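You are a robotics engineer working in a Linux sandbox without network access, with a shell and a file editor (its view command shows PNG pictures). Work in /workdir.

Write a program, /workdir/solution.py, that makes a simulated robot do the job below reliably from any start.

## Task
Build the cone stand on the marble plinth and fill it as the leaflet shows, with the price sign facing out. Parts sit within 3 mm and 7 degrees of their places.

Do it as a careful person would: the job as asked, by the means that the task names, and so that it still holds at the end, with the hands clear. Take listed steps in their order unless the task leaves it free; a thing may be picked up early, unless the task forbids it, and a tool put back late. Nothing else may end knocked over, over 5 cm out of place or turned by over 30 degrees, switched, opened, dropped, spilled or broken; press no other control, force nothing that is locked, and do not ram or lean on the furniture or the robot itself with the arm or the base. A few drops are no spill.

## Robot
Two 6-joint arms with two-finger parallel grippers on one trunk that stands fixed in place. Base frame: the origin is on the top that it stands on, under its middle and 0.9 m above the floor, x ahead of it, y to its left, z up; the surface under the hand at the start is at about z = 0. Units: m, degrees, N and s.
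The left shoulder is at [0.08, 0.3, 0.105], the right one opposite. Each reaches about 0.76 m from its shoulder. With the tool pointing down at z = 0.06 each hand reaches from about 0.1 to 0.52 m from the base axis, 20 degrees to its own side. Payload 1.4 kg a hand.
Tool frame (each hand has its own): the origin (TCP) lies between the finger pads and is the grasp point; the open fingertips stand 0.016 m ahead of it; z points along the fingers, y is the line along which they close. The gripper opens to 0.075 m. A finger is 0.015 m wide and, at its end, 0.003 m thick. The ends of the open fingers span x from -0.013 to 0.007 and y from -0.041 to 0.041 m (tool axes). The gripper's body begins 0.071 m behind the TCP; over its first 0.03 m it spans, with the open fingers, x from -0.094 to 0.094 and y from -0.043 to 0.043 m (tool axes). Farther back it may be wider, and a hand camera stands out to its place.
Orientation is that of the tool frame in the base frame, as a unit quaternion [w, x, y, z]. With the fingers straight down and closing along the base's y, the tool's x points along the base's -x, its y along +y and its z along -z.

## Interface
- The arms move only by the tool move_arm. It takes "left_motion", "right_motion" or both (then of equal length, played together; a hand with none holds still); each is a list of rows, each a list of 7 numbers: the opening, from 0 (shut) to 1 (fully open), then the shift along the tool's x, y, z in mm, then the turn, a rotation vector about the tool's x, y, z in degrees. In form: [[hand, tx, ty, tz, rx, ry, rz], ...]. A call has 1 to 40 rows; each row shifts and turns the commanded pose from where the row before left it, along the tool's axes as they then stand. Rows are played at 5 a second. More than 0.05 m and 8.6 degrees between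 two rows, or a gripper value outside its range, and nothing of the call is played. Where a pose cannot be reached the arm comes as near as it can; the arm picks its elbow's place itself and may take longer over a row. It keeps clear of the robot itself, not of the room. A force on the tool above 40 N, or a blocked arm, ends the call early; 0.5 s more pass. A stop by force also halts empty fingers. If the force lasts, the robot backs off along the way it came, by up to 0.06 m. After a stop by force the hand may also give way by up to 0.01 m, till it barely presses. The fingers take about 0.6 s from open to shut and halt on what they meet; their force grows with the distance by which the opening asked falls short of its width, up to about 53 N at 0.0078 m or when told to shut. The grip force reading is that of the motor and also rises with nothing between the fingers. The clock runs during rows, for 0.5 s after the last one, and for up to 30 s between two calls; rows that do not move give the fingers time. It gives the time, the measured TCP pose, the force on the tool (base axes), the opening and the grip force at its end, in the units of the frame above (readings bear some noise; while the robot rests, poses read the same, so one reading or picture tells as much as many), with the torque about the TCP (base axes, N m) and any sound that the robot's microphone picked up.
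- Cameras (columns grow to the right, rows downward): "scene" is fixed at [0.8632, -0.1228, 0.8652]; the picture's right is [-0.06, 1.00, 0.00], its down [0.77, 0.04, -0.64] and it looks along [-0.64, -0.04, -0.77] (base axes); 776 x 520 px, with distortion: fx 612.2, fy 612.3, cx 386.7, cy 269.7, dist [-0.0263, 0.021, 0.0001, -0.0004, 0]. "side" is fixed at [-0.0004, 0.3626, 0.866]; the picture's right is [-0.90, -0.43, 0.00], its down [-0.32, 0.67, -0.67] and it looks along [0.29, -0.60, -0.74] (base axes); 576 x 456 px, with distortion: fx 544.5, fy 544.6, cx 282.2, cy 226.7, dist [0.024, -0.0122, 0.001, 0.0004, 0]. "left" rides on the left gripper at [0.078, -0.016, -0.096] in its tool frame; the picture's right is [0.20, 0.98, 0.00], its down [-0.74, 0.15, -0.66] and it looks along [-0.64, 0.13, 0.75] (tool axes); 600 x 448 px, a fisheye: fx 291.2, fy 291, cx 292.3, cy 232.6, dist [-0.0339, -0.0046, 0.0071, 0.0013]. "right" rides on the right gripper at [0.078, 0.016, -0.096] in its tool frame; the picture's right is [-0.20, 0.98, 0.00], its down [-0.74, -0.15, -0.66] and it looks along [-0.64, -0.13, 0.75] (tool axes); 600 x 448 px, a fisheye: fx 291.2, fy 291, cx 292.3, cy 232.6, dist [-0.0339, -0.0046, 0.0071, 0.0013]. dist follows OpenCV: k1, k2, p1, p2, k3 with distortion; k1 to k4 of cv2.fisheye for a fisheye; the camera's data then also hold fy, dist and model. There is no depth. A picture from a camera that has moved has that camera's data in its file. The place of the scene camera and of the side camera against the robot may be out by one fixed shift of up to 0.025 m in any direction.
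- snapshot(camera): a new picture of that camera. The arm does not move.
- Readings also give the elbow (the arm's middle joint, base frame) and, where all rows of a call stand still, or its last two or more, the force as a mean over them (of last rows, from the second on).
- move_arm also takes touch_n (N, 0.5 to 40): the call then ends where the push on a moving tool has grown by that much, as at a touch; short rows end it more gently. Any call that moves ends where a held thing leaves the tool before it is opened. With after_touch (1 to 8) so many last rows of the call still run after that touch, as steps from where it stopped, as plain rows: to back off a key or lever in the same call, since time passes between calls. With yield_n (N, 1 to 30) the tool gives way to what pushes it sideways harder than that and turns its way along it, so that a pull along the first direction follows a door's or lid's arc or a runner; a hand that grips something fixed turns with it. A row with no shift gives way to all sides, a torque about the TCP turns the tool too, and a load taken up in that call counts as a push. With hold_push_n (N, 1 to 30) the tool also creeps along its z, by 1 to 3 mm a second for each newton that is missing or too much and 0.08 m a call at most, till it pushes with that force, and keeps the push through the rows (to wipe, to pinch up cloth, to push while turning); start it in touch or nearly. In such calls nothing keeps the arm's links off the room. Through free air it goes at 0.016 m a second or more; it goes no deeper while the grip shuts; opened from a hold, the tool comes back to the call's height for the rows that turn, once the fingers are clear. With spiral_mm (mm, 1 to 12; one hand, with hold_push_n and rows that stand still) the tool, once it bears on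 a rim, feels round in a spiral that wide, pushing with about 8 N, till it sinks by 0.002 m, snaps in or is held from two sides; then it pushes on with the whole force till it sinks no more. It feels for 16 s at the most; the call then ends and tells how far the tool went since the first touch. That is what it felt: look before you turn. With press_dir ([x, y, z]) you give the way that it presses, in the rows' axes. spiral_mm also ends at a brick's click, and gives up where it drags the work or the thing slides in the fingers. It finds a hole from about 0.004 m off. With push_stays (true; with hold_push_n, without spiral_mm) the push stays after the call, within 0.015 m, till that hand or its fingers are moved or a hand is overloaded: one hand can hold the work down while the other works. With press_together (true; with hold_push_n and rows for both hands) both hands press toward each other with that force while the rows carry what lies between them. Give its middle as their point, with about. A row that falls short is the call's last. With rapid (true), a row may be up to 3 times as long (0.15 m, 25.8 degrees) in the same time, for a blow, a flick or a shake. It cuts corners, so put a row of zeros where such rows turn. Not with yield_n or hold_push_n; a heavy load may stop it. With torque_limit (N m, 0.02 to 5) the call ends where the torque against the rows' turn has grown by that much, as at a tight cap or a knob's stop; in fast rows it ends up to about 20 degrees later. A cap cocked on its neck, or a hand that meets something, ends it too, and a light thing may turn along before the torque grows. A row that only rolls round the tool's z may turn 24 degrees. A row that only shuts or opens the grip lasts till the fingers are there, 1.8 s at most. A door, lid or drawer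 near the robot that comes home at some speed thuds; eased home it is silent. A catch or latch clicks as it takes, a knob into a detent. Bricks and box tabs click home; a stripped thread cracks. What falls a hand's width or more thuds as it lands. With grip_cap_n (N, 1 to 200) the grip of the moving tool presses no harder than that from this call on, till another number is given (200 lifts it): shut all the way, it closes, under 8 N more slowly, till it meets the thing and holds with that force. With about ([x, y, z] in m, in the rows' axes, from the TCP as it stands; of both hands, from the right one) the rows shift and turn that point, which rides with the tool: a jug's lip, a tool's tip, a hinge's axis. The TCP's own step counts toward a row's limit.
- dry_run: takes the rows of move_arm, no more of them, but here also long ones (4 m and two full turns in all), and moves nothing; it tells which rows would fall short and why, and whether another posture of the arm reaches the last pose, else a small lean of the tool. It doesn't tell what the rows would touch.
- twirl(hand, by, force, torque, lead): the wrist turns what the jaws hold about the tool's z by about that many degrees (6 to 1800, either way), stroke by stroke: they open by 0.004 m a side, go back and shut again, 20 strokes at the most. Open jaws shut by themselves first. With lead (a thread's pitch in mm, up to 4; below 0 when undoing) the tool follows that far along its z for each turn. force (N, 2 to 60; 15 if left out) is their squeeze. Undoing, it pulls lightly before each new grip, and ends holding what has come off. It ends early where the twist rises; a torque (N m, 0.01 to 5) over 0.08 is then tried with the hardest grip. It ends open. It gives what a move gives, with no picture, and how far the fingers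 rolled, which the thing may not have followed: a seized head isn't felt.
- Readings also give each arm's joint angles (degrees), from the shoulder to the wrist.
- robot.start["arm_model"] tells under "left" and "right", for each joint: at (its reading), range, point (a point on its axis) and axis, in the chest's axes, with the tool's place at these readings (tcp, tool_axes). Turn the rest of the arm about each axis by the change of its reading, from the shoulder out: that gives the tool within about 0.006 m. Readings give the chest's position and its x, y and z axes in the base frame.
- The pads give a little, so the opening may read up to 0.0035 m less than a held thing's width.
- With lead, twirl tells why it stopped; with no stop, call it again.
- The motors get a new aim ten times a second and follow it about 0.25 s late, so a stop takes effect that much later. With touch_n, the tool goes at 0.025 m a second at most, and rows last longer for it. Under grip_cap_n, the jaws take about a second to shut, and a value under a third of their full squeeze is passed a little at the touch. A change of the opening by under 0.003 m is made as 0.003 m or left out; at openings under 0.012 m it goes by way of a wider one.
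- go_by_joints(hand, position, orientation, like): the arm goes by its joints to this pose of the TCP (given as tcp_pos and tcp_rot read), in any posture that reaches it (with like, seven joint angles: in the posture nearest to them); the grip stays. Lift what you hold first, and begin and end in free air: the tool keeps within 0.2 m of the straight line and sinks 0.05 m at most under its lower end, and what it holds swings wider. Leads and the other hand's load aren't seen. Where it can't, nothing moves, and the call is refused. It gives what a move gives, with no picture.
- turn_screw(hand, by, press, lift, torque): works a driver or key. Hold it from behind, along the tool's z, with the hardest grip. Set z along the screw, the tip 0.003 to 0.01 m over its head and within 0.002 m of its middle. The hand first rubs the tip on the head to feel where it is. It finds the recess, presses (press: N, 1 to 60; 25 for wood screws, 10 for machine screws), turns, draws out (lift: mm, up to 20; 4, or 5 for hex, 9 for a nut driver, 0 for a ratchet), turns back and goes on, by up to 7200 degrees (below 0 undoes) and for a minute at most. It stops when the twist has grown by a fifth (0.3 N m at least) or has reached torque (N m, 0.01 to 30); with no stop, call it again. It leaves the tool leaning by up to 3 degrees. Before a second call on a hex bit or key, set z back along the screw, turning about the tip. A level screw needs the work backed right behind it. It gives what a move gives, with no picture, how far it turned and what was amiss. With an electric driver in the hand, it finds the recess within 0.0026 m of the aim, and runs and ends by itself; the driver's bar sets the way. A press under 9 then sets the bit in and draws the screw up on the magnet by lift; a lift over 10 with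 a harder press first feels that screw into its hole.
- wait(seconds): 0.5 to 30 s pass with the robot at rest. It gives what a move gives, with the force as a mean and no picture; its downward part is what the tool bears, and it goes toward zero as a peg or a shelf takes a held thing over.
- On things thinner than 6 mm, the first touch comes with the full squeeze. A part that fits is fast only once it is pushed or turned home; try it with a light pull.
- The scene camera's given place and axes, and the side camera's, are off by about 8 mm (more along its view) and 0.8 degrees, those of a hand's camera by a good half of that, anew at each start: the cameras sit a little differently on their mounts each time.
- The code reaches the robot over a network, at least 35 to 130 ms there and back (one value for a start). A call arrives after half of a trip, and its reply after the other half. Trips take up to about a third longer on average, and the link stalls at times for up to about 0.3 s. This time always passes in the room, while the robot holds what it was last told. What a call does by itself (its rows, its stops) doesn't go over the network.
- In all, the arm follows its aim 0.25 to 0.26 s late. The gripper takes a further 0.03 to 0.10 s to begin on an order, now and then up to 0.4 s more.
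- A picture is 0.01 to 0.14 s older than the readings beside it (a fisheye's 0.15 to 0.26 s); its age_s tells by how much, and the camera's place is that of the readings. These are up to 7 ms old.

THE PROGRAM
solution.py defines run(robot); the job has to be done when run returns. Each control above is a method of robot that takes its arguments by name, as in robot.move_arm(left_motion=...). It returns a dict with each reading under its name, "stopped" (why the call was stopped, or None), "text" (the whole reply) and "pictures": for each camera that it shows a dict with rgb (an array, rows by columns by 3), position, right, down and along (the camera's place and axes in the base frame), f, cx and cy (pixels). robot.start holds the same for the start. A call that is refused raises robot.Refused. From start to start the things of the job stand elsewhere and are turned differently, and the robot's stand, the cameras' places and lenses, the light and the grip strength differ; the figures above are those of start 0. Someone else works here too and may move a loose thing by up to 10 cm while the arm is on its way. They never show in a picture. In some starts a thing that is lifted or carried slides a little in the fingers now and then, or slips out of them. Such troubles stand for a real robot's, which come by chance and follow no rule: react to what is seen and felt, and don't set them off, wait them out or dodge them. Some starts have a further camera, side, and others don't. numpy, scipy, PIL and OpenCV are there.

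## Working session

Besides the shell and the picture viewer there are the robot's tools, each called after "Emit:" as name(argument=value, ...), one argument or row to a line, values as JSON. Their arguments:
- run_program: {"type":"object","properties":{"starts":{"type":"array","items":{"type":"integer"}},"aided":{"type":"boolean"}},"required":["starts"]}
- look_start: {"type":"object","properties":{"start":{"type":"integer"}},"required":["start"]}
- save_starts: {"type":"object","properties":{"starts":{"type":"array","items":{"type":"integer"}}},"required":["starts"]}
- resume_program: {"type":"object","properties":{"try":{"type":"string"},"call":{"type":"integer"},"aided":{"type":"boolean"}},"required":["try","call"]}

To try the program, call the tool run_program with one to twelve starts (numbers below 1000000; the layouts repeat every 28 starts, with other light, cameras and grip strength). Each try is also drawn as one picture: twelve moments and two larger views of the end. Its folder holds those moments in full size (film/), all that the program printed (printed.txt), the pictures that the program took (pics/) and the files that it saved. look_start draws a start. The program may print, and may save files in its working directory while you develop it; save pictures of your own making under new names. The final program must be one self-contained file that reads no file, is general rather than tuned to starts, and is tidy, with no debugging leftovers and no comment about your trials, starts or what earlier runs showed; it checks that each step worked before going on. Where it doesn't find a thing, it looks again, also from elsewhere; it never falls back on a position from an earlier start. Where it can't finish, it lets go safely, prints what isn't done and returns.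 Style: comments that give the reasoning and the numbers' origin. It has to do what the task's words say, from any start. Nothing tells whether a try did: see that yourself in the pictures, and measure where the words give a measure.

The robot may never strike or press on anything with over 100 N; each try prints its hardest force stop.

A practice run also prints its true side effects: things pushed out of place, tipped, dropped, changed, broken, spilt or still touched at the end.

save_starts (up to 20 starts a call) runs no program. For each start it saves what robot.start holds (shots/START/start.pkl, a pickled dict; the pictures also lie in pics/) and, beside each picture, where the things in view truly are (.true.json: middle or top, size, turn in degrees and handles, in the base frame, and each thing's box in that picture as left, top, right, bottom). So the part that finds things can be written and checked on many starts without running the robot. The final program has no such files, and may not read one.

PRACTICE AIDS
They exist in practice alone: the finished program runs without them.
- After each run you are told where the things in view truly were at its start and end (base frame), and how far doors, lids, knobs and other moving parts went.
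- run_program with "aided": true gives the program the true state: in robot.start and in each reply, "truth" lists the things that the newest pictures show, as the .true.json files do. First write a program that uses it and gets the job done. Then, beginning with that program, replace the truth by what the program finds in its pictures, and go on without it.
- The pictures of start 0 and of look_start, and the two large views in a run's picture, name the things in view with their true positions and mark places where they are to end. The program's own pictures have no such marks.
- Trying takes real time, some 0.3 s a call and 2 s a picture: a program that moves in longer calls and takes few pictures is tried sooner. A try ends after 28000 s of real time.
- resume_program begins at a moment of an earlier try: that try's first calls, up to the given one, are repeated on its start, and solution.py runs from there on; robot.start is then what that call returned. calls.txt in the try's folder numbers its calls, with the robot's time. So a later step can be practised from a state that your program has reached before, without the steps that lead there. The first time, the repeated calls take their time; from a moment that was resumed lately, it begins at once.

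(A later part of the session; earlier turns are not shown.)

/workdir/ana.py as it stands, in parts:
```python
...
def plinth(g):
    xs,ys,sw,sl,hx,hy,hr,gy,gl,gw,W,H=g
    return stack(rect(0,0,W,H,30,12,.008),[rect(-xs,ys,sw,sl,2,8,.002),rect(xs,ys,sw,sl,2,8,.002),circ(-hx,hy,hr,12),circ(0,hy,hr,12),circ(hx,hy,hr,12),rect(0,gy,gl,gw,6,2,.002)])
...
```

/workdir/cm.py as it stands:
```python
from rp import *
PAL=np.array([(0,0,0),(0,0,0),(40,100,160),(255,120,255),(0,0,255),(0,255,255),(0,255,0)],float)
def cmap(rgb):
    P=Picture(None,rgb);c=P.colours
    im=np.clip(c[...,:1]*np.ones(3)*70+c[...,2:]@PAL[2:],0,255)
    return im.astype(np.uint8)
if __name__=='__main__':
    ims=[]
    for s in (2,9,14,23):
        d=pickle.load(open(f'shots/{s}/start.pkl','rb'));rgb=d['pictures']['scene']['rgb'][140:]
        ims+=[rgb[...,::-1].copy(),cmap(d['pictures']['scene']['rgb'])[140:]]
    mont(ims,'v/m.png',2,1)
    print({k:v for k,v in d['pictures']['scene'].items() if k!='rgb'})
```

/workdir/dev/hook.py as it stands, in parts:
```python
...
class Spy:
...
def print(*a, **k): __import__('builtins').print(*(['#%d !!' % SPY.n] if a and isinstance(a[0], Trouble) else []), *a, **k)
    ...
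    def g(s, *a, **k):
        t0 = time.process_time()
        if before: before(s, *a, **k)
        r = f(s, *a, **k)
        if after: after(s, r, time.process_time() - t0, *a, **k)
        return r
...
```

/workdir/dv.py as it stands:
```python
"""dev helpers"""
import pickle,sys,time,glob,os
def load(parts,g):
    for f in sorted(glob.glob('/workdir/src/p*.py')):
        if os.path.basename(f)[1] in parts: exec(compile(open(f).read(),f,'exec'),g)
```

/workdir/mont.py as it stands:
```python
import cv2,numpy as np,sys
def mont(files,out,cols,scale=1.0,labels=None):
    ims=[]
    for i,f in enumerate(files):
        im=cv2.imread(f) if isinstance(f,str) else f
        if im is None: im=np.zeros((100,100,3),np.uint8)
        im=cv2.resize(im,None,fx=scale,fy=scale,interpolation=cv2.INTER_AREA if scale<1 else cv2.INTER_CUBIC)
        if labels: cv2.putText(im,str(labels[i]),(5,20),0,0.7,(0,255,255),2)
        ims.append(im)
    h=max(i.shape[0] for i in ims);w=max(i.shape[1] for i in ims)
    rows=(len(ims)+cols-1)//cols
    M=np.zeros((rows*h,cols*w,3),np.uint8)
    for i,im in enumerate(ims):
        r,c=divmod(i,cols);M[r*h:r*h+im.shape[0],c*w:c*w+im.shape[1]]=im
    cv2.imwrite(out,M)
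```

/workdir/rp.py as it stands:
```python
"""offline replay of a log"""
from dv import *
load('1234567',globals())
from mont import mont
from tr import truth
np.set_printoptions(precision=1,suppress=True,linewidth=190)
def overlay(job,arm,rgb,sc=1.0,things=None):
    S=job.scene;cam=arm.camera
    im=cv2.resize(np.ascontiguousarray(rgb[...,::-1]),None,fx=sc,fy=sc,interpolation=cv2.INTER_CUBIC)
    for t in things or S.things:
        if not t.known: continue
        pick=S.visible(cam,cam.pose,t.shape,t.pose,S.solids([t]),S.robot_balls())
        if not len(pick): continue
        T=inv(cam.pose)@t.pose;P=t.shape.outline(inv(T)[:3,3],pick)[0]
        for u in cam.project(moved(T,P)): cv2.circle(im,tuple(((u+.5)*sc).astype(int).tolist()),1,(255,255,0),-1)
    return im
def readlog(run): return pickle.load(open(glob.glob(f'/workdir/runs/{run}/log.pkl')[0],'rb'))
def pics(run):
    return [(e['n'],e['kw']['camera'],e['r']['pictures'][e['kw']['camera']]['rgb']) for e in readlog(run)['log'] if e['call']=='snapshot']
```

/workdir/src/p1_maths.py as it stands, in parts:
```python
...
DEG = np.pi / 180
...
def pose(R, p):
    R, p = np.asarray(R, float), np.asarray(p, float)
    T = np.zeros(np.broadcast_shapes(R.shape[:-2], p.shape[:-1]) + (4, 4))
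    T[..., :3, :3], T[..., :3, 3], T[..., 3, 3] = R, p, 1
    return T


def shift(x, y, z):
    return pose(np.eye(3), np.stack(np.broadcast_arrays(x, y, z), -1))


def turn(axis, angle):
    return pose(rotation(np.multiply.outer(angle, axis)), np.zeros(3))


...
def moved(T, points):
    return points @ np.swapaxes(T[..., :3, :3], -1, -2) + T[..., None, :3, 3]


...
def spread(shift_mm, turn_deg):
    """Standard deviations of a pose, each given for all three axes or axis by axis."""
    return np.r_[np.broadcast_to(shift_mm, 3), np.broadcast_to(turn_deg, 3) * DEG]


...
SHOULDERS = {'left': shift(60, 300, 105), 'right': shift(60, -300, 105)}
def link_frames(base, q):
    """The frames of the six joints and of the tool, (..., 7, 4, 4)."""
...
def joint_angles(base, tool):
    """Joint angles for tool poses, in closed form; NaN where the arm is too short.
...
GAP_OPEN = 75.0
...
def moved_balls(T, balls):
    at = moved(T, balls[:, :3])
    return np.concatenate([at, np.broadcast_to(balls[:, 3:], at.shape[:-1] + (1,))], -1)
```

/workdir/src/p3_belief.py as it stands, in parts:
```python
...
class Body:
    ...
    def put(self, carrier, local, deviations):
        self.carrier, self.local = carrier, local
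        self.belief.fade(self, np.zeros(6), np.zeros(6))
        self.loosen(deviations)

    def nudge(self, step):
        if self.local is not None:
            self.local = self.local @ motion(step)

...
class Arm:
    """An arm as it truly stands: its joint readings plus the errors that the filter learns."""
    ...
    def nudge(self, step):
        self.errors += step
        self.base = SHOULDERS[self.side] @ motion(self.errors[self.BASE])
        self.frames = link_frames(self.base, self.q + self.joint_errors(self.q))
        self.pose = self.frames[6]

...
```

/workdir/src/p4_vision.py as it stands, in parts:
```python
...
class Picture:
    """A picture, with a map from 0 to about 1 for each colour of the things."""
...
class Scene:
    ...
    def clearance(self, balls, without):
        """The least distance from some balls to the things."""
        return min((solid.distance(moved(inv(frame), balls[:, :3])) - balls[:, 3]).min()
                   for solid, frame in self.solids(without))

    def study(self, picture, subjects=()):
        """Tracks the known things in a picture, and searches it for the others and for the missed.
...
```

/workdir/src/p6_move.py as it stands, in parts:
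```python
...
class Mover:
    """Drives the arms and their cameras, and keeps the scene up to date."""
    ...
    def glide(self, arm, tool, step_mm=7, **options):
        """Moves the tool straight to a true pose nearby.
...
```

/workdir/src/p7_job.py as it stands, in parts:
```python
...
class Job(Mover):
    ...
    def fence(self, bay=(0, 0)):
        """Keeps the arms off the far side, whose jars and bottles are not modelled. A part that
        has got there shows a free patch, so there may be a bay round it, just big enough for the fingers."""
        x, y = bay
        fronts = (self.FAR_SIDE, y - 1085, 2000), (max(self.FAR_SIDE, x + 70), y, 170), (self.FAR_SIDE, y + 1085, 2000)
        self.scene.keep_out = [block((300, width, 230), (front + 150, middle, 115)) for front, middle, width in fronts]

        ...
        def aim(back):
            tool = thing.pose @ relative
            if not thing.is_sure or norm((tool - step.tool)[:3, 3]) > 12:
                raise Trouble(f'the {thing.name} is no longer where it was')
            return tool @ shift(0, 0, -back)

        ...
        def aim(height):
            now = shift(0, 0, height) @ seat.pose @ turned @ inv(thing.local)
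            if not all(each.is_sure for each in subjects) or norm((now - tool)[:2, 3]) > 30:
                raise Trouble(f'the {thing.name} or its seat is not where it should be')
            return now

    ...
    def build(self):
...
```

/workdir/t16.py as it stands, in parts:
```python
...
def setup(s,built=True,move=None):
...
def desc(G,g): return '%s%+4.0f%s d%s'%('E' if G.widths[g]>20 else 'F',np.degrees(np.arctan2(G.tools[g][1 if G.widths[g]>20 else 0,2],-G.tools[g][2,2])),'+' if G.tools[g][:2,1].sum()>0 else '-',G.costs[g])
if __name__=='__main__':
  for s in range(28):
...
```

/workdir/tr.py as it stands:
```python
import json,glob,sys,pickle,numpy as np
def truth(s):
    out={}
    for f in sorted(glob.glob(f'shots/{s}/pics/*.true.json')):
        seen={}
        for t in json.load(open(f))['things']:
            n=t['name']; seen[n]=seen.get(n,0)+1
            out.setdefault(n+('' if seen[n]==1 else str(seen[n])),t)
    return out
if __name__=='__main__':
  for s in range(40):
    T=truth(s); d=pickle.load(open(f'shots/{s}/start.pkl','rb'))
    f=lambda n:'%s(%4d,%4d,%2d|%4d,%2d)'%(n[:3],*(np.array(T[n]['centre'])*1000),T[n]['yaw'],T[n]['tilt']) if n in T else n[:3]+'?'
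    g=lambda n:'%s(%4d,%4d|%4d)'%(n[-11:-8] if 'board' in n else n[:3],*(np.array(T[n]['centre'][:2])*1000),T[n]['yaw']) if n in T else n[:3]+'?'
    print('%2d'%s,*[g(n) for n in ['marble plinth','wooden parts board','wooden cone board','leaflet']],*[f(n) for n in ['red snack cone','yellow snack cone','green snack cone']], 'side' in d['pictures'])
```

```bash
cd /workdir; export OMP_NUM_THREADS=1 OPENBLAS_NUM_THREADS=1; python -c "
from tr import truth
T=truth(23)
for k,v in T.items(): print(k,{a:b for a,b in v.items() if a not in('name','box')})
"; cat t30.py; grep -l "tilt" t*.py; cat t18.py t19.py | head -80; ls shots | wc -l
```

```text
marble plinth {'centre': [0.219, 0.035, 0.011], 'size': [0.27, 0.116, 0.022], 'yaw': 12.0, 'tilt': 0, 'foot_top_z': [0.0, 0.022]}
pink upright {'centre': [0.205, -0.333, 0.054], 'size': [0.056, 0.006, 0.088], 'yaw': 3.0, 'tilt': 0, 'foot_top_z': [0.011, 0.098]}
pink upright2 {'centre': [0.295, -0.329, 0.054], 'size': [0.056, 0.006, 0.088], 'yaw': 3.0, 'tilt': 0, 'foot_top_z': [0.011, 0.098]}
white holed shelf {'centre': [0.279, -0.21, 0.028], 'size': [0.26, 0.058, 0.008], 'yaw': 3.0, 'tilt': 0, 'foot_top_z': [0.024, 0.032]}
price sign {'centre': [0.385, -0.325, 0.036], 'size': [0.058, 0.006, 0.052], 'yaw': -87.0, 'tilt': 0, 'foot_top_z': [0.011, 0.062]}
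red snack cone {'centre': [0.48, 0.25, 0.027], 'size': [0.056, 0.056, 0.133], 'yaw': 83.0, 'tilt': 78, 'foot_top_z': [-0.015, 0.069]}
yellow snack cone {'centre': [0.56, 0.367, 0.017], 'size': [0.056, 0.056, 0.133], 'yaw': -170.0, 'tilt': 78, 'foot_top_z': [-0.029, 0.063]}
green snack cone {'centre': [0.361, 0.279, 0.027], 'size': [0.056, 0.056, 0.133], 'yaw': 165.0, 'tilt': 78, 'foot_top_z': [-0.015, 0.069]}
wooden cone board {'centre': [0.403, 0.355, 0.03], 'size': [0.26, 0.28, 0.06], 'yaw': -90.0, 'tilt': 0, 'foot_top_z': [0.0, 0.06]}
wooden parts board {'centre': [0.281, -0.26, 0.012], 'size': [0.26, 0.28, 0.024], 'yaw': -87.0, 'tilt': 0, 'foot_top_z': [0.0, 0.024]}
purple mug {'centre': [0.612, -0.338, 0.046], 'size': [0.115, 0.076, 0.091], 'yaw': 4.0, 'tilt': 0, 'foot_top_z': [0.0, 0.091], 'handles': [[0.663, -0.334, 0.052]]}
water bottle cap {'centre': [0.382, 0.512, 0.007], 'size': [0.032, 0.032, 0.014], 'yaw': -90.0, 'tilt': 0, 'foot_top_z': [0.0, 0.014]}
leaflet {'centre': [0.507, -0.024, 0.133], 'size': [0.42, 0.193, 0.265], 'yaw': -87.0, 'tilt': 0, 'foot_top_z': [0.0, 0.265]}
water bottle {'centre': [0.679, 0.404, 0.106], 'size': [0.065, 0.063, 0.212], 'yaw': -97.0, 'tilt': 0, 'foot_top_z': [0.0, 0.212]}
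small black dish {'centre': [0.755, -0.175, 0.015], 'size': [0.166, 0.162, 0.03], 'yaw': -90.0, 'tilt': 0, 'foot_top_z': [0.0, 0.03]}
gas lighter {'centre': [0.824, -0.341, 0.01], 'size': [0.21, 0.03, 0.02], 'yaw': 29.0, 'tilt': 0, 'foot_top_z': [0.0, 0.02]}
"""plan for the far cone of 237"""
from sh import *
D=readlog('013_start237');L=D['log'];job=newjob(D);S=job.scene
restore(job,L,347,True);t=job.cones[0];print(t.pose[:3,3],t.pose[:3,2])
for dx in (0,20,40,60):
  for yaw in (0,45,90,180,270):
    restore(job,L,347,True);t.local=shift(dx,0,0)@shift(*t.local[:3,3])@turn(Z,yaw*DEG)@pose(t.local[:3,:3],np.zeros(3))
    if S.clearance(moved_balls(t.pose,t.shape.balls),[t])<0: continue
    job.fence(t.pose[:2,3]);t0=time.time()
    st=job.plan(t,job.goals[t],job.stopovers(t));print(dx,yaw,'%.1f'%st.risk,st.arm.side,st.tool[:3,2],t.shape.grasps.tools[st.grasp][:3,3],'%.0fs'%(time.time()-t0))
t31.py
t4.py
t5.py
tr.py
"""benchmark of the sign's fit"""
from sh import *
import itertools
cases=pickle.load(open('v/signcases.pkl','rb'));out=[]
for run,grp in itertools.groupby(cases,key=lambda c:c[0]):
    D=readlog(run);L=D['log'];job=newjob(D);S=job.scene;t=job.sign
    for _,n in grp:
        restore(job,L,n,True);c=L[n-1]['kw']['camera'];cam=camera_of(job,c);P=Picture(cam,L[n-1]['r']['pictures'][c]['rgb'])
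        if not t.held: t.local=t.local@shift(0,0,-0.6)
        T=inv(cam.pose)@t.pose;eye=inv(T)[:3,3]
        fs=[S.fit(P,t,T@motion(RANDOM.normal(size=6)*spread(1,1)),np.diag(spread(1.5,1.5)**2)) for _ in range(3)]
        if min(f.expected for f in fs)<20: continue
        px=np.array([cam.project(moved(f.pose,t.shape.edges[fs[0].pick,:3])) for f in fs])
        out.append((run[-3:],n,t.held,-eye[1]/norm(eye),norm(eye),np.mean([f.share for f in fs]),np.mean([f.expected for f in fs]),np.sqrt(px.var(0).sum(-1).mean()),np.mean([f.matched for f in fs])))
    del D,L
pickle.dump(out,open('v/b_%s.pkl'%sys.argv[1],'wb'))
a=np.array([o[2:] for o in out],float)
for name,m in (('front',a[:,1]>.5),('graze',(a[:,1]<=.5)&(a[:,1]>.15)),('edge',abs(a[:,1])<=.15),('back',a[:,1]<-.15)):
    print(name,m.sum(),'share pct',np.percentile(a[m,3],[0,5,25,50]).round(2).tolist(),'exp',np.median(a[m,4]),'scatter px',np.percentile(a[m,5],[50,75,95]).round(2).tolist())
print([(o[0],o[1],round(o[5],2)) for o in sorted(out,key=lambda o:o[5])[:14]])
"""show found edges of a fit: t19.py thing run:n ..."""
from sh import *
ims=[];cache={}
for a in sys.argv[2:]:
    run,n=a.split(':');n=int(n)
    if run not in cache: cache.clear();D=readlog(run);cache[run]=(D['log'],newjob(D))
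    L,job=cache[run];restore(job,L,n,True);c=L[n-1]['kw']['camera'];cam=camera_of(job,c);rgb=L[n-1]['r']['pictures'][c]['rgb']
    t=[t for t in job.scene.things if sys.argv[1] in t.name][0];T=inv(cam.pose)@t.pose;P=Picture(cam,rgb)
    f=job.scene.fit(P,t,T,np.diag(spread(1.5,1.5)**2));T=f.pose
    points,across,showing,J=f.edges();steps=across/norm(J[:,:3],axis=1)[:,None]@T[:3,:3].T
    off,i,o=P.edge_offsets(moved(T,points),steps,t.shape.colours[f.pick],2)
    px=cam.project(moved(T,points));qx=cam.project(moved(T,points)+np.nan_to_num(off)[:,None]*steps);lo,hi=px.min(0),px.max(0)
    half=max(hi-lo)/2+8;mid=(lo+hi)/2;sc=280/half;M=np.array([[sc,0,280-sc*mid[0]],[0,sc,280-sc*mid[1]]])
    im=cv2.warpAffine((255*(rgb[...,::-1]/255.)**.6).astype(np.uint8),M,(560,560),flags=cv2.INTER_CUBIC)
    for u,v,d,col in zip(px,qx,off,t.shape.colours[f.pick]):
        u,v=(tuple(np.rint(M@[*w,1]).astype(int).tolist()) for w in (u,v))
        cv2.circle(im,u,2,(0,0,255) if np.isnan(d) else (255,255,0) if col==t.shape.colour else (0,255,0),-1)
        if not np.isnan(d): cv2.line(im,u,v,(255,0,255) if abs(d)>1 else (255,255,255))
    cv2.putText(im,a+' %d/%d b%d'%(f.matched,f.expected,f.blind),(5,20),0,.6,(0,255,255),2);ims.append(im)
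mont(ims,'v/m.png',3)
40
```

```bash
cd /workdir; export OMP_NUM_THREADS=1 OPENBLAS_NUM_THREADS=1; cat > t34.py <<'E'
"""cone axes of the 28 layouts, from the scene pictures"""
from rp import *
class R: pass
out={}
for s in range(40):
    r=R();r.start=pickle.load(open(f'shots/{s}/start.pkl','rb'));job=Job(r);S=job.scene;T=truth(s)
    S.study(Picture(S.overview,r.start['pictures']['scene']['rgb']))
    for c in job.cones:
        k=c.name.split()[0]+' snack cone'
        if k in T:
            e=out.setdefault((s%28,c.name),dict(centre=np.array(T[k]['centre'])*1000,yaw=T[k]['yaw'],tilt=T[k]['tilt']))
            if c.known and norm(c.pose[:2,3]-e['centre'][:2])<40: e['head']=np.degrees(np.arctan2(c.pose[1,2],c.pose[0,2]))
for k,e in out.items(): print(k,e)
pickle.dump(out,open('v/cones.pkl','wb'))
E
time python t34.py | awk 'NR<=30 || !/head/'; cat dv.py
```

```text
Still running in the background as job /tmp/bash_jobs.1000/9cbbc3a7da3b (pid 6690).
```

```bash
cd /workdir; cat dv.py; cat > sim.py <<'E'
"""the whole job with an ideal robot and no vision: sim.py first last [seed] ; k = layout + 28 * variant (variant 0: nothing moved)"""
from rp import *
import rp, copy
from t16 import setup
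CONES=pickle.load(open('v/cones.pkl','rb'))
_sg=rp.standard_grasps;CACHE={}
def sg(u,s,g,c):
    if not CACHE: _sg(u,s,g,c);CACHE.update(u=u.grasps,s=s.grasps,g=g.grasps,c=c[0].grasps)
    u.grasps,s.grasps,g.grasps=CACHE['u'],CACHE['s'],CACHE['g']
    for x in c: x.grasps=CACHE['c']
rp.standard_grasps=sg
def set_read(arm,T):
    q=joint_angles(SHOULDERS[arm.side],T);assert not np.isnan(q).any();arm.q=q;arm.read=arm.command=T;arm.nudge(0)
def play(s,arm,commands,rest=2,**k):
    if len(commands): set_read(arm,commands[-1])
def set_gap(s,arm,gap,**k): arm.grip=gap/GAP_OPEN;arm.gap=gap or s.width
def look(s,cam,subjects=()): return set(subjects)
def inspect(s,arm,things,*a): return set(things)
def locate(s,t): assert t.known
_pick,_place,_plan=Job.pick,Job.place,Job.plan
def pick(s,t,st):
    s.width=t.shape.grasps.widths[st.grasp];s.txt.append('%s%s%.0f'%(t.name[:2],st.arm.side[0].upper(),st.risk));s.worst=max(s.worst,st.risk);_pick(s,t,st)
def place(s,t,seat):
    if seat is not s.goals[t]: s.txt[-1]+='>'+(seat.carrier.name[:2] if seat.carrier else 'bare')
    _place(s,t,seat)
def lower(s,arm,aim,bottom): s.glide(arm,aim(max(bottom,0)))
Mover.play,Mover.set_gap,Mover.look,Mover.inspect,Mover.locate=play,set_gap,look,inspect,locate
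Job.pick,Job.place,Job.lower,Job.watch,Job.explore,Job.calibrate,Job.review=pick,place,lower,lambda *a:None,lambda s:s.fence(),lambda s:None,lambda s:None
def free(job,t,gap=3):
    S=job.scene;B=moved_balls(t.pose,t.shape.balls)
    if t.flat: B=np.c_[moved(t.pose,t.shape.creases[::5]),np.zeros(len(t.shape.creases[::5]))]
    return S.clearance(B,[t]+([job.cone_board] if 0 else []))>gap and norm(B[:,:2],axis=1).min()>55
def make(k,built=False):
    s,var=k%28,k//28;rng=np.random.default_rng(k);job,T=setup(s,False);S=job.scene
    for a in job.arms:
        a.errors[Arm.OFFSET]=rng.normal(0,Arm.DEVIATIONS[Arm.OFFSET])*(var>0);a.errors[:3]=rng.normal(0,4,3)*(var>0);a.nudge(0);set_read(a,link_frames(SHOULDERS[a.side],a.q)[6])
    for c in job.cones:
        e=CONES.get((s,c.name)) or dict(centre=np.array([500,job.cone_board.pose[1,3],27]),tilt=78)
        for i in range(200):
            h=e['head'] if 'head' in e and i==0 else rng.uniform(0,360)
            c.put(None,shift(*e['centre'])@turn(Z,h*DEG)@turn(Y,e['tilt']*DEG),spread(1,1))
            if 'head' in e or free(job,c,-5): break
    if 'water bottle cap' in T: job.cap.put(None,shift(*np.array(T['water bottle cap']['centre'][:2])*1000,0),spread(1,1))
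    note=''
    if var>1:
        t=job.plinth;T0=t.local
        for i in range(300):
            a=rng.uniform(0,7);d=rng.uniform(50,100)*np.array([np.cos(a),np.sin(a),0]);t.local=shift(*d)@T0
            if free(job,t) and t.local[0,3]>150: note='pl%s'%d[:2].round();break
        else: t.local=T0
    for t in S.things: t.confirmed=True
    job.txt=[];job.worst=0;return job,note
if __name__=='__main__':
  ks=list(map(int,sys.argv[2:])) if sys.argv[1]=='k' else range(int(sys.argv[1]),int(sys.argv[2]))
  for k in ks:
    job,note=make(k);t0=time.time();rp.print=lambda *a:job.txt.append('!!'+str(a[0])[:44]) if isinstance(a[0],Trouble) else None
    try: job.build()
    except Exception as e: import traceback;traceback.print_exc()
    miss=[p.name for p in job.goals if p not in job.done]
    txt=[a+('x%d'%n if n>1 else '') for a,n in ((a,len(list(g))) for a,g in itertools.groupby(job.txt))]
    print('%3d %2d'%(k,k%28),'FAIL' if miss else 'ok  ','%4.1f'%job.worst,job.plinth.pose[:2,3].round(),note,' '.join(txt),'%.0fs'%(time.time()-t0),flush=True)
E
cat /tmp/bash_jobs.1000/9cbbc3a7da3b/stdout
```

```text
"""dev helpers"""
import pickle,sys,time,glob,os
def load(parts,g):
    for f in sorted(glob.glob('/workdir/src/p*.py')):
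        if os.path.basename(f)[1] in parts: exec(compile(open(f).read(),f,'exec'),g)
(0, 'red cone') {'centre': array([357., 244.,  27.]), 'yaw': -139.0, 'tilt': 78, 'head': np.float64(2.0303653215699278)}
(0, 'yellow cone') {'centre': array([322.,  45.,  27.]), 'yaw': 119.0, 'tilt': 77, 'head': np.float64(27.06678353839893)}
(0, 'green cone') {'centre': array([478.,  83.,  27.]), 'yaw': -173.0, 'tilt': 78, 'head': np.float64(-80.24384239430255)}
(1, 'red cone') {'centre': array([436.,  51.,  27.]), 'yaw': 43.0, 'tilt': 78, 'head': np.float64(-44.16335011642915)}
(1, 'yellow cone') {'centre': array([360., 276.,  27.]), 'yaw': 67.0, 'tilt': 78, 'head': np.float64(-19.127537790548136)}
(1, 'green cone') {'centre': array([293.,  49.,  27.]), 'yaw': 80.0, 'tilt': 78, 'head': np.float64(-8.34726118718102)}
(2, 'red cone') {'centre': array([567., 350.,  67.]), 'yaw': -168.0, 'tilt': 0, 'head': np.float64(-37.53889626608682)}
(2, 'yellow cone') {'centre': array([355., 488.,  27.]), 'yaw': -146.0, 'tilt': 89, 'head': np.float64(121.07930485157567)}
(2, 'green cone') {'centre': array([374., 267.,  27.]), 'yaw': -150.0, 'tilt': 78, 'head': np.float64(80.62179513449726)}
(3, 'red cone') {'centre': array([474.,  98.,  27.]), 'yaw': 50.0, 'tilt': 78, 'head': np.float64(-35.5713277936223)}
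(3, 'yellow cone') {'centre': array([560., 205.,  67.]), 'yaw': -66.0, 'tilt': 0, 'head': np.float64(98.41934227124756)}
(3, 'green cone') {'centre': array([407., 235.,  27.]), 'yaw': 101.0, 'tilt': 78}
(4, 'red cone') {'centre': array([510., -17.,  27.]), 'yaw': 111.0, 'tilt': 78, 'head': np.float64(9.211679931482463)}
(4, 'yellow cone') {'centre': array([402.,  60.,  27.]), 'yaw': 81.0, 'tilt': 78, 'head': np.float64(-10.552234722655434)}
(4, 'green cone') {'centre': array([396., 231.,  27.]), 'yaw': -88.0, 'tilt': 79, 'head': np.float64(171.12703066320745)}
(5, 'red cone') {'centre': array([279.,  99.,  27.]), 'yaw': 88.0, 'tilt': 78, 'head': np.float64(-1.342075385026671)}
(5, 'yellow cone') {'centre': array([353., 229.,  27.]), 'yaw': -95.0, 'tilt': 78, 'head': np.float64(175.01498392430153)}
(5, 'green cone') {'centre': array([471.,  52.,  27.]), 'yaw': -166.0, 'tilt': 78, 'head': np.float64(104.09746458101688)}
(6, 'red cone') {'centre': array([354.,  48.,  27.]), 'yaw': 64.0, 'tilt': 78, 'head': np.float64(-27.135168183346046)}
(6, 'yellow cone') {'centre': array([468., 297.,  23.]), 'yaw': -23.0, 'tilt': 85, 'head': np.float64(69.60997375581127)}
(6, 'green cone') {'centre': array([421., 274.,  27.]), 'yaw': -33.0, 'tilt': 77, 'head': np.float64(-120.96343421388325)}
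(7, 'red cone') {'centre': array([422., 475.,  27.]), 'yaw': 59.0, 'tilt': 78, 'head': np.float64(-6.748872438966902)}
(7, 'yellow cone') {'centre': array([475., 252.,  27.]), 'yaw': 143.0, 'tilt': 78, 'head': np.float64(56.481412004785284)}
(7, 'green cone') {'centre': array([389., 277.,  27.]), 'yaw': 22.0, 'tilt': 78}
(8, 'red cone') {'centre': array([361., 276.,  27.]), 'yaw': -45.0, 'tilt': 78, 'head': np.float64(-143.98759116057175)}
(8, 'yellow cone') {'centre': array([568., 371.,  67.]), 'yaw': -151.0, 'tilt': 0, 'head': np.float64(-88.8072018046893)}
(8, 'green cone') {'centre': array([571., 306.,  23.]), 'yaw': -104.0, 'tilt': 85, 'head': np.float64(-10.956784663136114)}
(9, 'red cone') {'centre': array([294.,  69.,  27.]), 'yaw': -128.0, 'tilt': 78, 'head': np.float64(-42.4131228005358)}
(9, 'yellow cone') {'centre': array([490.,  32.,  27.]), 'yaw': 177.0, 'tilt': 77, 'head': np.float64(82.5033416087557)}
(9, 'green cone') {'centre': array([410., 255.,  27.]), 'yaw': 71.0, 'tilt': 78}
(10, 'green cone') {'centre': array([423.,   6.,  24.]), 'yaw': -44.0, 'tilt': 86}
(11, 'yellow cone') {'centre': array([455.,  59.,  27.]), 'yaw': 159.0, 'tilt': 78}
(11, 'green cone') {'centre': array([388., 249.,  27.]), 'yaw': -116.0, 'tilt': 78}
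(12, 'yellow cone') {'centre': array([369., 162.,  27.]), 'yaw': -159.0, 'tilt': 78}
(12, 'green cone') {'centre': array([464., 174.,  27.]), 'yaw': 70.0, 'tilt': 78}
(13, 'yellow cone') {'centre': array([344., 285.,  27.]), 'yaw': 39.0, 'tilt': 77}
(14, 'yellow cone') {'centre': array([286., 229.,  27.]), 'yaw': 145.0, 'tilt': 78}
(15, 'red cone') {'centre': array([270.,  18.,  67.]), 'yaw': -57.0, 'tilt': 0}
(16, 'red cone') {'centre': array([592., 249.,  22.]), 'yaw': -64.0, 'tilt': 84}
(19, 'red cone') {'centre': array([397., -33.,  24.]), 'yaw': -85.0, 'tilt': 81}
(19, 'yellow cone') {'centre': array([420.,  88.,  27.]), 'yaw': 87.0, 'tilt': 78}
(20, 'red cone') {'centre': array([434., -16.,  23.]), 'yaw': -6.0, 'tilt': 85}
(21, 'red cone') {'centre': array([549., 376.,  26.]), 'yaw': -127.0, 'tilt': 77}
(21, 'yellow cone') {'centre': array([304., 389.,  27.]), 'yaw': -71.0, 'tilt': 78}
(22, 'red cone') {'centre': array([486., 389.,  26.]), 'yaw': 152.0, 'tilt': 89}
(22, 'yellow cone') {'centre': array([396., 364.,  27.]), 'yaw': 79.0, 'tilt': 78}
(22, 'green cone') {'centre': array([464., 193.,  27.]), 'yaw': -6.0, 'tilt': 78}
(23, 'red cone') {'centre': array([480., 250.,  27.]), 'yaw': 83.0, 'tilt': 78}
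(24, 'red cone') {'centre': array([348., 340.,  17.]), 'yaw': 56.0, 'tilt': 78}
(25, 'red cone') {'centre': array([568., 118.,  67.]), 'yaw': -61.0, 'tilt': 0}
(26, 'red cone') {'centre': array([519., 335.,  27.]), 'yaw': 103.0, 'tilt': 78}
(26, 'yellow cone') {'centre': array([532., 475.,  27.]), 'yaw': -112.0, 'tilt': 77}
(26, 'green cone') {'centre': array([316., 486.,  27.]), 'yaw': -117.0, 'tilt': 78}
(27, 'green cone') {'centre': array([272., 145.,  77.]), 'yaw': 162.0, 'tilt': 0}
"""dev helpers"""
import pickle,sys,time,glob,os
def load(parts,g):
    for f in sorted(glob.glob('/workdir/src/p*.py')):
        if os.path.basename(f)[1] in parts: exec(compile(open(f).read(),f,'exec'),g)
```

```bash
cd /workdir; export OMP_NUM_THREADS=1 OPENBLAS_NUM_THREADS=1; (timeout 560 python sim.py 0 14 > v/s0.txt 2>&1 &  timeout 560 python sim.py 14 28 > v/s1.txt 2>&1; wait); cat v/s0.txt v/s1.txt | cut -c1-330
```

```text
  0  0 ok    9.0 [ 265. -119.]  seR0 fiR0 shR0 yeL0 reL9 grR4 prR0 14s
  1  1 ok    3.2 [ 283. -149.]  seR0 fiR0 shR0 yeL1 reL3>bare reL0 grR1 prR0 21s
  2  2 ok    3.2 [270.  27.]  fiR0 seL1 shR0 yeL0 reL0 grL0 prR3>pa prL0 18s
  3  3 ok   12.7 [ 274. -114.]  fiR0 seR0 shR0 yeL0 reL3>bare reL0 !!no good grasp brings the green cone on grL13>bare grL1 prR4>pa prR1 25s
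  4  4 ok    7.4 [ 264. -202.]  fiR0 seR0 shR0 yeR4 reR4>bare reR0 grR2 prR7 18s
  5  5 ok    5.6 [ 211. -150.]  fiR0 seR3 shR0 yeL6>bare yeR0 reL2 grR5>bare grR1 prR2 26s
  6  6 ok    3.6 [ 269. -114.]  fiR0 seR0 shR0 yeL0 reR0 grL0 prR4>pa prR1 15s
  7  7 ok    9.4 [231.  47.]  fiR0 seL9>pa seR3 shR0 yeL3 reL1 grR3 prR4>pa prR1 20s
  8  8 ok    6.6 [253.  62.]  fiR0 seL1 shR0 yeL0 reL0 grL4>bare grL0 prR7>pa prL4 27s
  9  9 ok    4.3 [270. -95.]  fiR0 seR0 shR0 yeL0 reR0 grL1 prR4>pa prR1 15s
 10 10 ok    3.7 [ 248. -112.]  seR0 fiR0 shR0 yeL1 reL0 grR4>bare grR0 prR4>pa prR1 19s
 11 11 ok    5.4 [ 216. -120.]  fiR0 seR2 shR0 yeL2 reL0 grL5>bare grL0 prR0 18s
 12 12 ok    2.5 [241. -59.]  fiR0 seR0 shR0 yeL0 reL3 grL2 prR1 14s
 13 13 ok    6.8 [ 271. -113.]  seR0 fiR0 shR0 yeL0 reL7>bare reL0 grR3>bare grR0 prR1 27s
 14 14 ok    4.3 [ 216. -107.]  fiR0 seR4 shR0 yeR0 reL3>bare reL1 grL0 prR0 18s
 15 15 ok    4.5 [ 170. -130.]  fiR0 seR5 shR0 yeL4>bare yeR0 reR0 grL2 prR4>pa prR1 18s
 16 16 ok    7.0 [263.  10.]  fiR0 seL1 shR0 yeL1 reL7>bare reL0 grL0 prR0 20s
 17 17 ok    5.2 [ 317. -141.]  fiR0 seR0 shR0 yeL5>bare yeR1 reR0 grR0 prR0 21s
 18 18 ok    9.4 [183. -22.]  fiR0 seR0 shR0 yeL3>bare yeR0 reL3 grR2 prR9>pa prR6 20s
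 19 19 ok   16.8 [ 356. -200.]  fiR0 seR0 shR0 !!no good grasp brings the yellow cone on reL7 grR5>bare grL0 !!no good grasp brings the yellow cone on yeR17 prR0 21s
 20 20 ok    5.0 [ 269. -136.]  fiR0 seR2 shR0 yeR0 reL2 grL5>bare grL1 prR4>pa prR1 18s
 21 21 ok    3.5 [338. 160.]  fiR0 seL2 shL0 yeL2 reL3>bare reL0 grL0 prR4>pa prL1 21s
 22 22 ok    3.6 [203. -48.]  seR0 fiR1 shR0 yeL4>bare yeR0 reL1 grL3 prR4>pa prR1 18s
 23 23 ok    5.0 [219.  35.]  fiR0 seL1 shR0 yeL5 reL5>bare reR0 grL2 prR0 19s
 24 24 ok    3.6 [ 298. -150.]  fiR0 seR0 shR0 yeR2 reL2 grL0 prR4>pa prR1 15s
 25 25 ok    6.3 [ 268. -144.]  seR1 fiR2 shR0 yeR6>bare yeR0 reL0 grL2 prR4>pa prR1 25s
 26 26 ok   13.2 [215.  41.]  fiL1 seL13>pa seR10 shR0 yeL6>bare yeL1 reL4>bare reL1 grL5>bare grR0 prR0 26s
 27 27 ok    3.6 [ 280. -171.]  fiR0 seR2 shR0 yeL0 reL2 grR0 prR4>pa prR1 15s
```

```bash
cd /workdir; export OMP_NUM_THREADS=1 OPENBLAS_NUM_THREADS=1; grep -v "look " runs/015_start253/printed.txt | cut -c1-220 | head -30; grep "look " runs/015_start253/printed.txt | tail -12 | cut -c1-150; grep -v "look " runs/015_start262/printed.txt | cut -c1-200 | tail -42
```

```text
#12 62s CALIBRATE
right [-0.08, -1.71, -1.84, -0.15, -1.48, -0.17] [-0.12, 0.48, -0.87, -0.31, -0.64, -2.42] [0.0, 0.09, 0.13, 0.38, 1.22, 0.0] [-0.11, 0.0, -0.0, 0.13, -0.07, -0.0] [1.27, 3.52, 3.14, -0.28, -0.19, -0.17]
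left [0.69, 1.14, -2.55, 0.01, -1.59, 0.18] [0.12, 0.49, -0.26, -1.32, -2.04, 0.61] [0.0, 0.06, 0.07, 0.5, 0.7, 0.0] [-0.0, -0.0, -0.0, -0.0, -0.0, -0.0] [4.31, -0.68, 1.5, -0.19, 0.05, -0.09]
   pl [ 286.9 -151.3    0.1] pabo [ 277.9 -445.2   -0.1] cobo [391.1 151.2  -0. ] le [ 522.3 -228.5   -0. ] sh [ 280.5 -394.8   28.2] fiup [ 285.8 -515.3   54.7] seup [ 195.7 -511.6   54.2] prsi [ 375.6 -519.2   36.4] re
#55 248s plan first upright 0.0 right direct 0s
#55 248s PICK first upright right at [ 285.8 -515.4   54.7] grasp [-0.8  0.  26.9] y [0. 1. 0.] z [ 0.3  0.  -1. ] w 6.0 tool z [ 0.3 -0.  -1. ] lift 28
#66 266s   held gap 5.3 grip 57
#66 266s plan first upright 0.0 right direct 0s
#66 266s PLACE first upright goal [311.3 -38.1  52.4] release 0
#67 273s DROP first upright [ 373.4 -349.2   98.5]
#69 !! the first upright slipped out of the fingers
#86 346s plan first upright inf right direct 2s
#86 !! no good grasp brings the first upright on
#89 362s plan second upright 0.0 right direct 0s
#89 362s PICK second upright right at [ 197.  -511.5   54.5] grasp [-0.8  0.  26.9] y [0. 1. 0.] z [ 0.3  0.  -1. ] w 6.0 tool z [ 0.3 -0.  -1. ] lift 28
#101 386s   held gap 5.3 grip 57
#101 386s plan second upright 0.0 right direct 0s
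#101 386s PLACE second upright goal [311.7 -37.5  52.4] release 0
#116 424s   inserted to -1.1
#123 440s sits second upright True [-0.5  0.2 -0.6 -0.4 -0.1  1. ]
#125 447s plan first upright inf right direct 2s
#125 !! no good grasp brings the first upright on
#127 455s plan first upright inf right direct 2s
#127 !! no good grasp brings the first upright on
#129 462s plan first upright inf right direct 2s
#129 !! no good grasp brings the first upright on
#131 474s plan first upright inf right direct 2s
#131 !! no good grasp brings the first upright on
#134 490s plan first upright inf right direct 3s
#134 !! no good grasp brings the first upright on
#117 424s look r pl+139/144(0) seup+34/35(0) | slid [-0.   0.1 -0.5  0.1  0.5 -0.2] sd [0.7 0.2 1.1 0.1 0.6 0.2] at [ 0.1 -0.1 -1.   0.2 -0.6  0.2]
#120 429s look r pl+150/155(1) seup+62/66(1)
#123 440s look r pl+55/64(0) seup+84/85(6)
#125 447s look r pl+34/38(4) fiup+101/107(7)
#127 455s look r pl+50/54(2) fiup+101/108(0)
#129 462s look r pl+49/49(1) fiup+103/106(0)
#131 474s look r pl+105/106(1) fiup+73/101(1)
#134 490s look r fiup+94/102(1)
#136 502s look r pl+42/44(4) fiup+88/99(0)
#138 512s look r pl+133/134(1) fiup+96/103(0)
#141 525s look r pl+57/57(1) fiup+94/104(0)
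#143 532s look r pl+115/118(3) fiup+95/105(0)
#222 653s plan shelf 0.0 right direct 0s
#222 653s PICK shelf right at [ 297.4 -456.5   28.7] grasp [0. 0. 3.] y [0. 1. 0.] z [ 0.  0. -1.] w 57.0 tool z [ 0. -0. -1.] lift 28
#233 673s   held gap 57.3 grip 55
#233 673s plan shelf 0.2 right direct 0s
#233 673s PLACE shelf goal [ 254.5 -126.2   82.2] release 0
#234 682s DROP shelf [ 315.6 -178.2  121.7]
#236 !! the shelf slipped out of the fingers
#246 730s plan shelf 13.2 right direct 0s
#246 730s PICK shelf right at [ 319.8 -181.5    4.5] grasp [-38.7  -0.   17.4] y [0. 1. 0.] z [ 0.3  0.  -1. ] w 57.0 tool z [ 0.2  0.1 -1. ] lift 28
#255 !! the right hand is held up: something is in its way
#257 753s plan shelf 21.2 right direct 0s
#257 753s PICK shelf right at [ 319.8 -181.4    4.5] grasp [-34.  -0.  15.] y [0. 1. 0.] z [ 0.  0. -1.] w 57.0 tool z [ 0. -0. -1.] lift 28
#266 !! the right hand is held up: something is in its way
#268 773s plan shelf 23.3 right direct 0s
#268 773s PICK shelf right at [ 319.8 -181.4    4.5] grasp [-25.   -0.   15.6] y [-0. -1. -0.] z [-0.5  0.  -0.9] w 57.0 tool z [ 0.4  0.3 -0.9] lift 28
#277 !! the right hand is held up: something is in its way
#279 796s plan shelf 31.6 right via 0s
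#279 796s PICK shelf right at [ 319.7 -181.5    4.5] grasp [-30.8  -0.   12.1] y [0. 1. 0.] z [-0.3  0.  -1. ] w 57.0 tool z [-0.2 -0.1 -1. ] lift 28
#288 !! the right hand is held up: something is in its way
#290 823s plan shelf 35.4 right direct 0s
#290 823s PICK shelf right at [ 319.8 -181.5    4.6] grasp [29.3  0.  17.4] y [0. 1. 0.] z [ 0.3  0.  -1. ] w 57.0 tool z [ 0.2  0.1 -1. ] lift 28
#300 !! the right hand is held up: something is in its way
#302 847s plan shelf 28.7 right direct 0s
#302 847s PICK shelf right at [ 319.7 -181.5    4.6] grasp [-38.7  -0.   17.4] y [0. 1. 0.] z [ 0.3  0.  -1. ] w 57.0 tool z [ 0.2  0.1 -1. ] lift 28
#311 !! the right hand is held up: something is in its way
#313 873s plan shelf 32.6 right direct 0s
#313 873s PICK shelf right at [ 319.7 -181.5    4.6] grasp [-34.  -0.  15.] y [0. 1. 0.] z [ 0.  0. -1.] w 57.0 tool z [-0. -0. -1.] lift 28
#322 !! the right hand is held up: something is in its way
#324 897s plan shelf 32.2 right direct 0s
#324 897s PICK shelf right at [ 319.7 -181.5    4.6] grasp [-25.   -0.   15.6] y [-0. -1. -0.] z [-0.5  0.  -0.9] w 57.0 tool z [ 0.4  0.3 -0.9] lift 28
#333 !! the right hand is held up: something is in its way
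#335 921s plan shelf 32.5 right via 0s
#335 921s PICK shelf right at [ 319.6 -181.5    4.6] grasp [-30.8  -0.   12.1] y [0. 1. 0.] z [-0.3  0.  -1. ] w 57.0 tool z [-0.2 -0.1 -1. ] lift 28
#344 !! the right hand is held up: something is in its way
#347 951s plan shelf 35.2 right direct 0s
#347 951s PICK shelf right at [ 319.7 -181.6    4.6] grasp [-29.3  -0.   17.4] y [-0. -1. -0.] z [-0.3  0.  -1. ] w 57.0 tool z [ 0.2  0.1 -1. ] lift 28
#356 !! the right hand is held up: something is in its way
Not in place: shelf, price sign
right [4.34, 1.24, -2.79, -0.13, -1.3, -0.04] [-0.03, 0.6, -0.14, 1.34, -0.34, 1.68] [0.0, 0.04, 0.02, 0.52, 0.85, 0.0] [0.0, 0.0, 0.0, 0.0, 0.0, 0.0] [2.91, -0.32, 1.84, 0.28, -0.07, 0.1]
left [-3.83, -0.49, -0.27, -0.13, -1.52, 0.03] [0.02, 0.89, -0.06, -1.06, 0.1, 1.17] [0.0, 0.05, 0.07, 0.35, 0.8, 0.0] [-0.0, -0.0, 0.0, -0.0, 0.0, -0.0] [4.11, -2.78, -5.91, 0.13, 0.25, 0.09]
   pl [ 247.8 -114.2    0.3] pabo [ 297.4 -502.5   -0.2] cobo [403.4 154.1  -0.1] le [ 537.1 -279.5    0. ] sh [ 319.7 -181.6    4.6] fiup [ 153.9 -182.6   52.4] seup [355.3 -70.   52.5] prsi [ 396.9 
real 1708 s, cpu 119 s
```

```bash
cd /workdir; export OMP_NUM_THREADS=1 OPENBLAS_NUM_THREADS=1; python sh.py 015_start253 125 134; cp v/m.png v/m1.png; python sh.py 015_start262 246 257; python -c "
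import cv2,numpy as np
a,b=cv2.imread('v/m1.png'),cv2.imread('v/m.png');cv2.imwrite('v/m.png',np.vstack([a,b]))"
```

```text
(no output)
```

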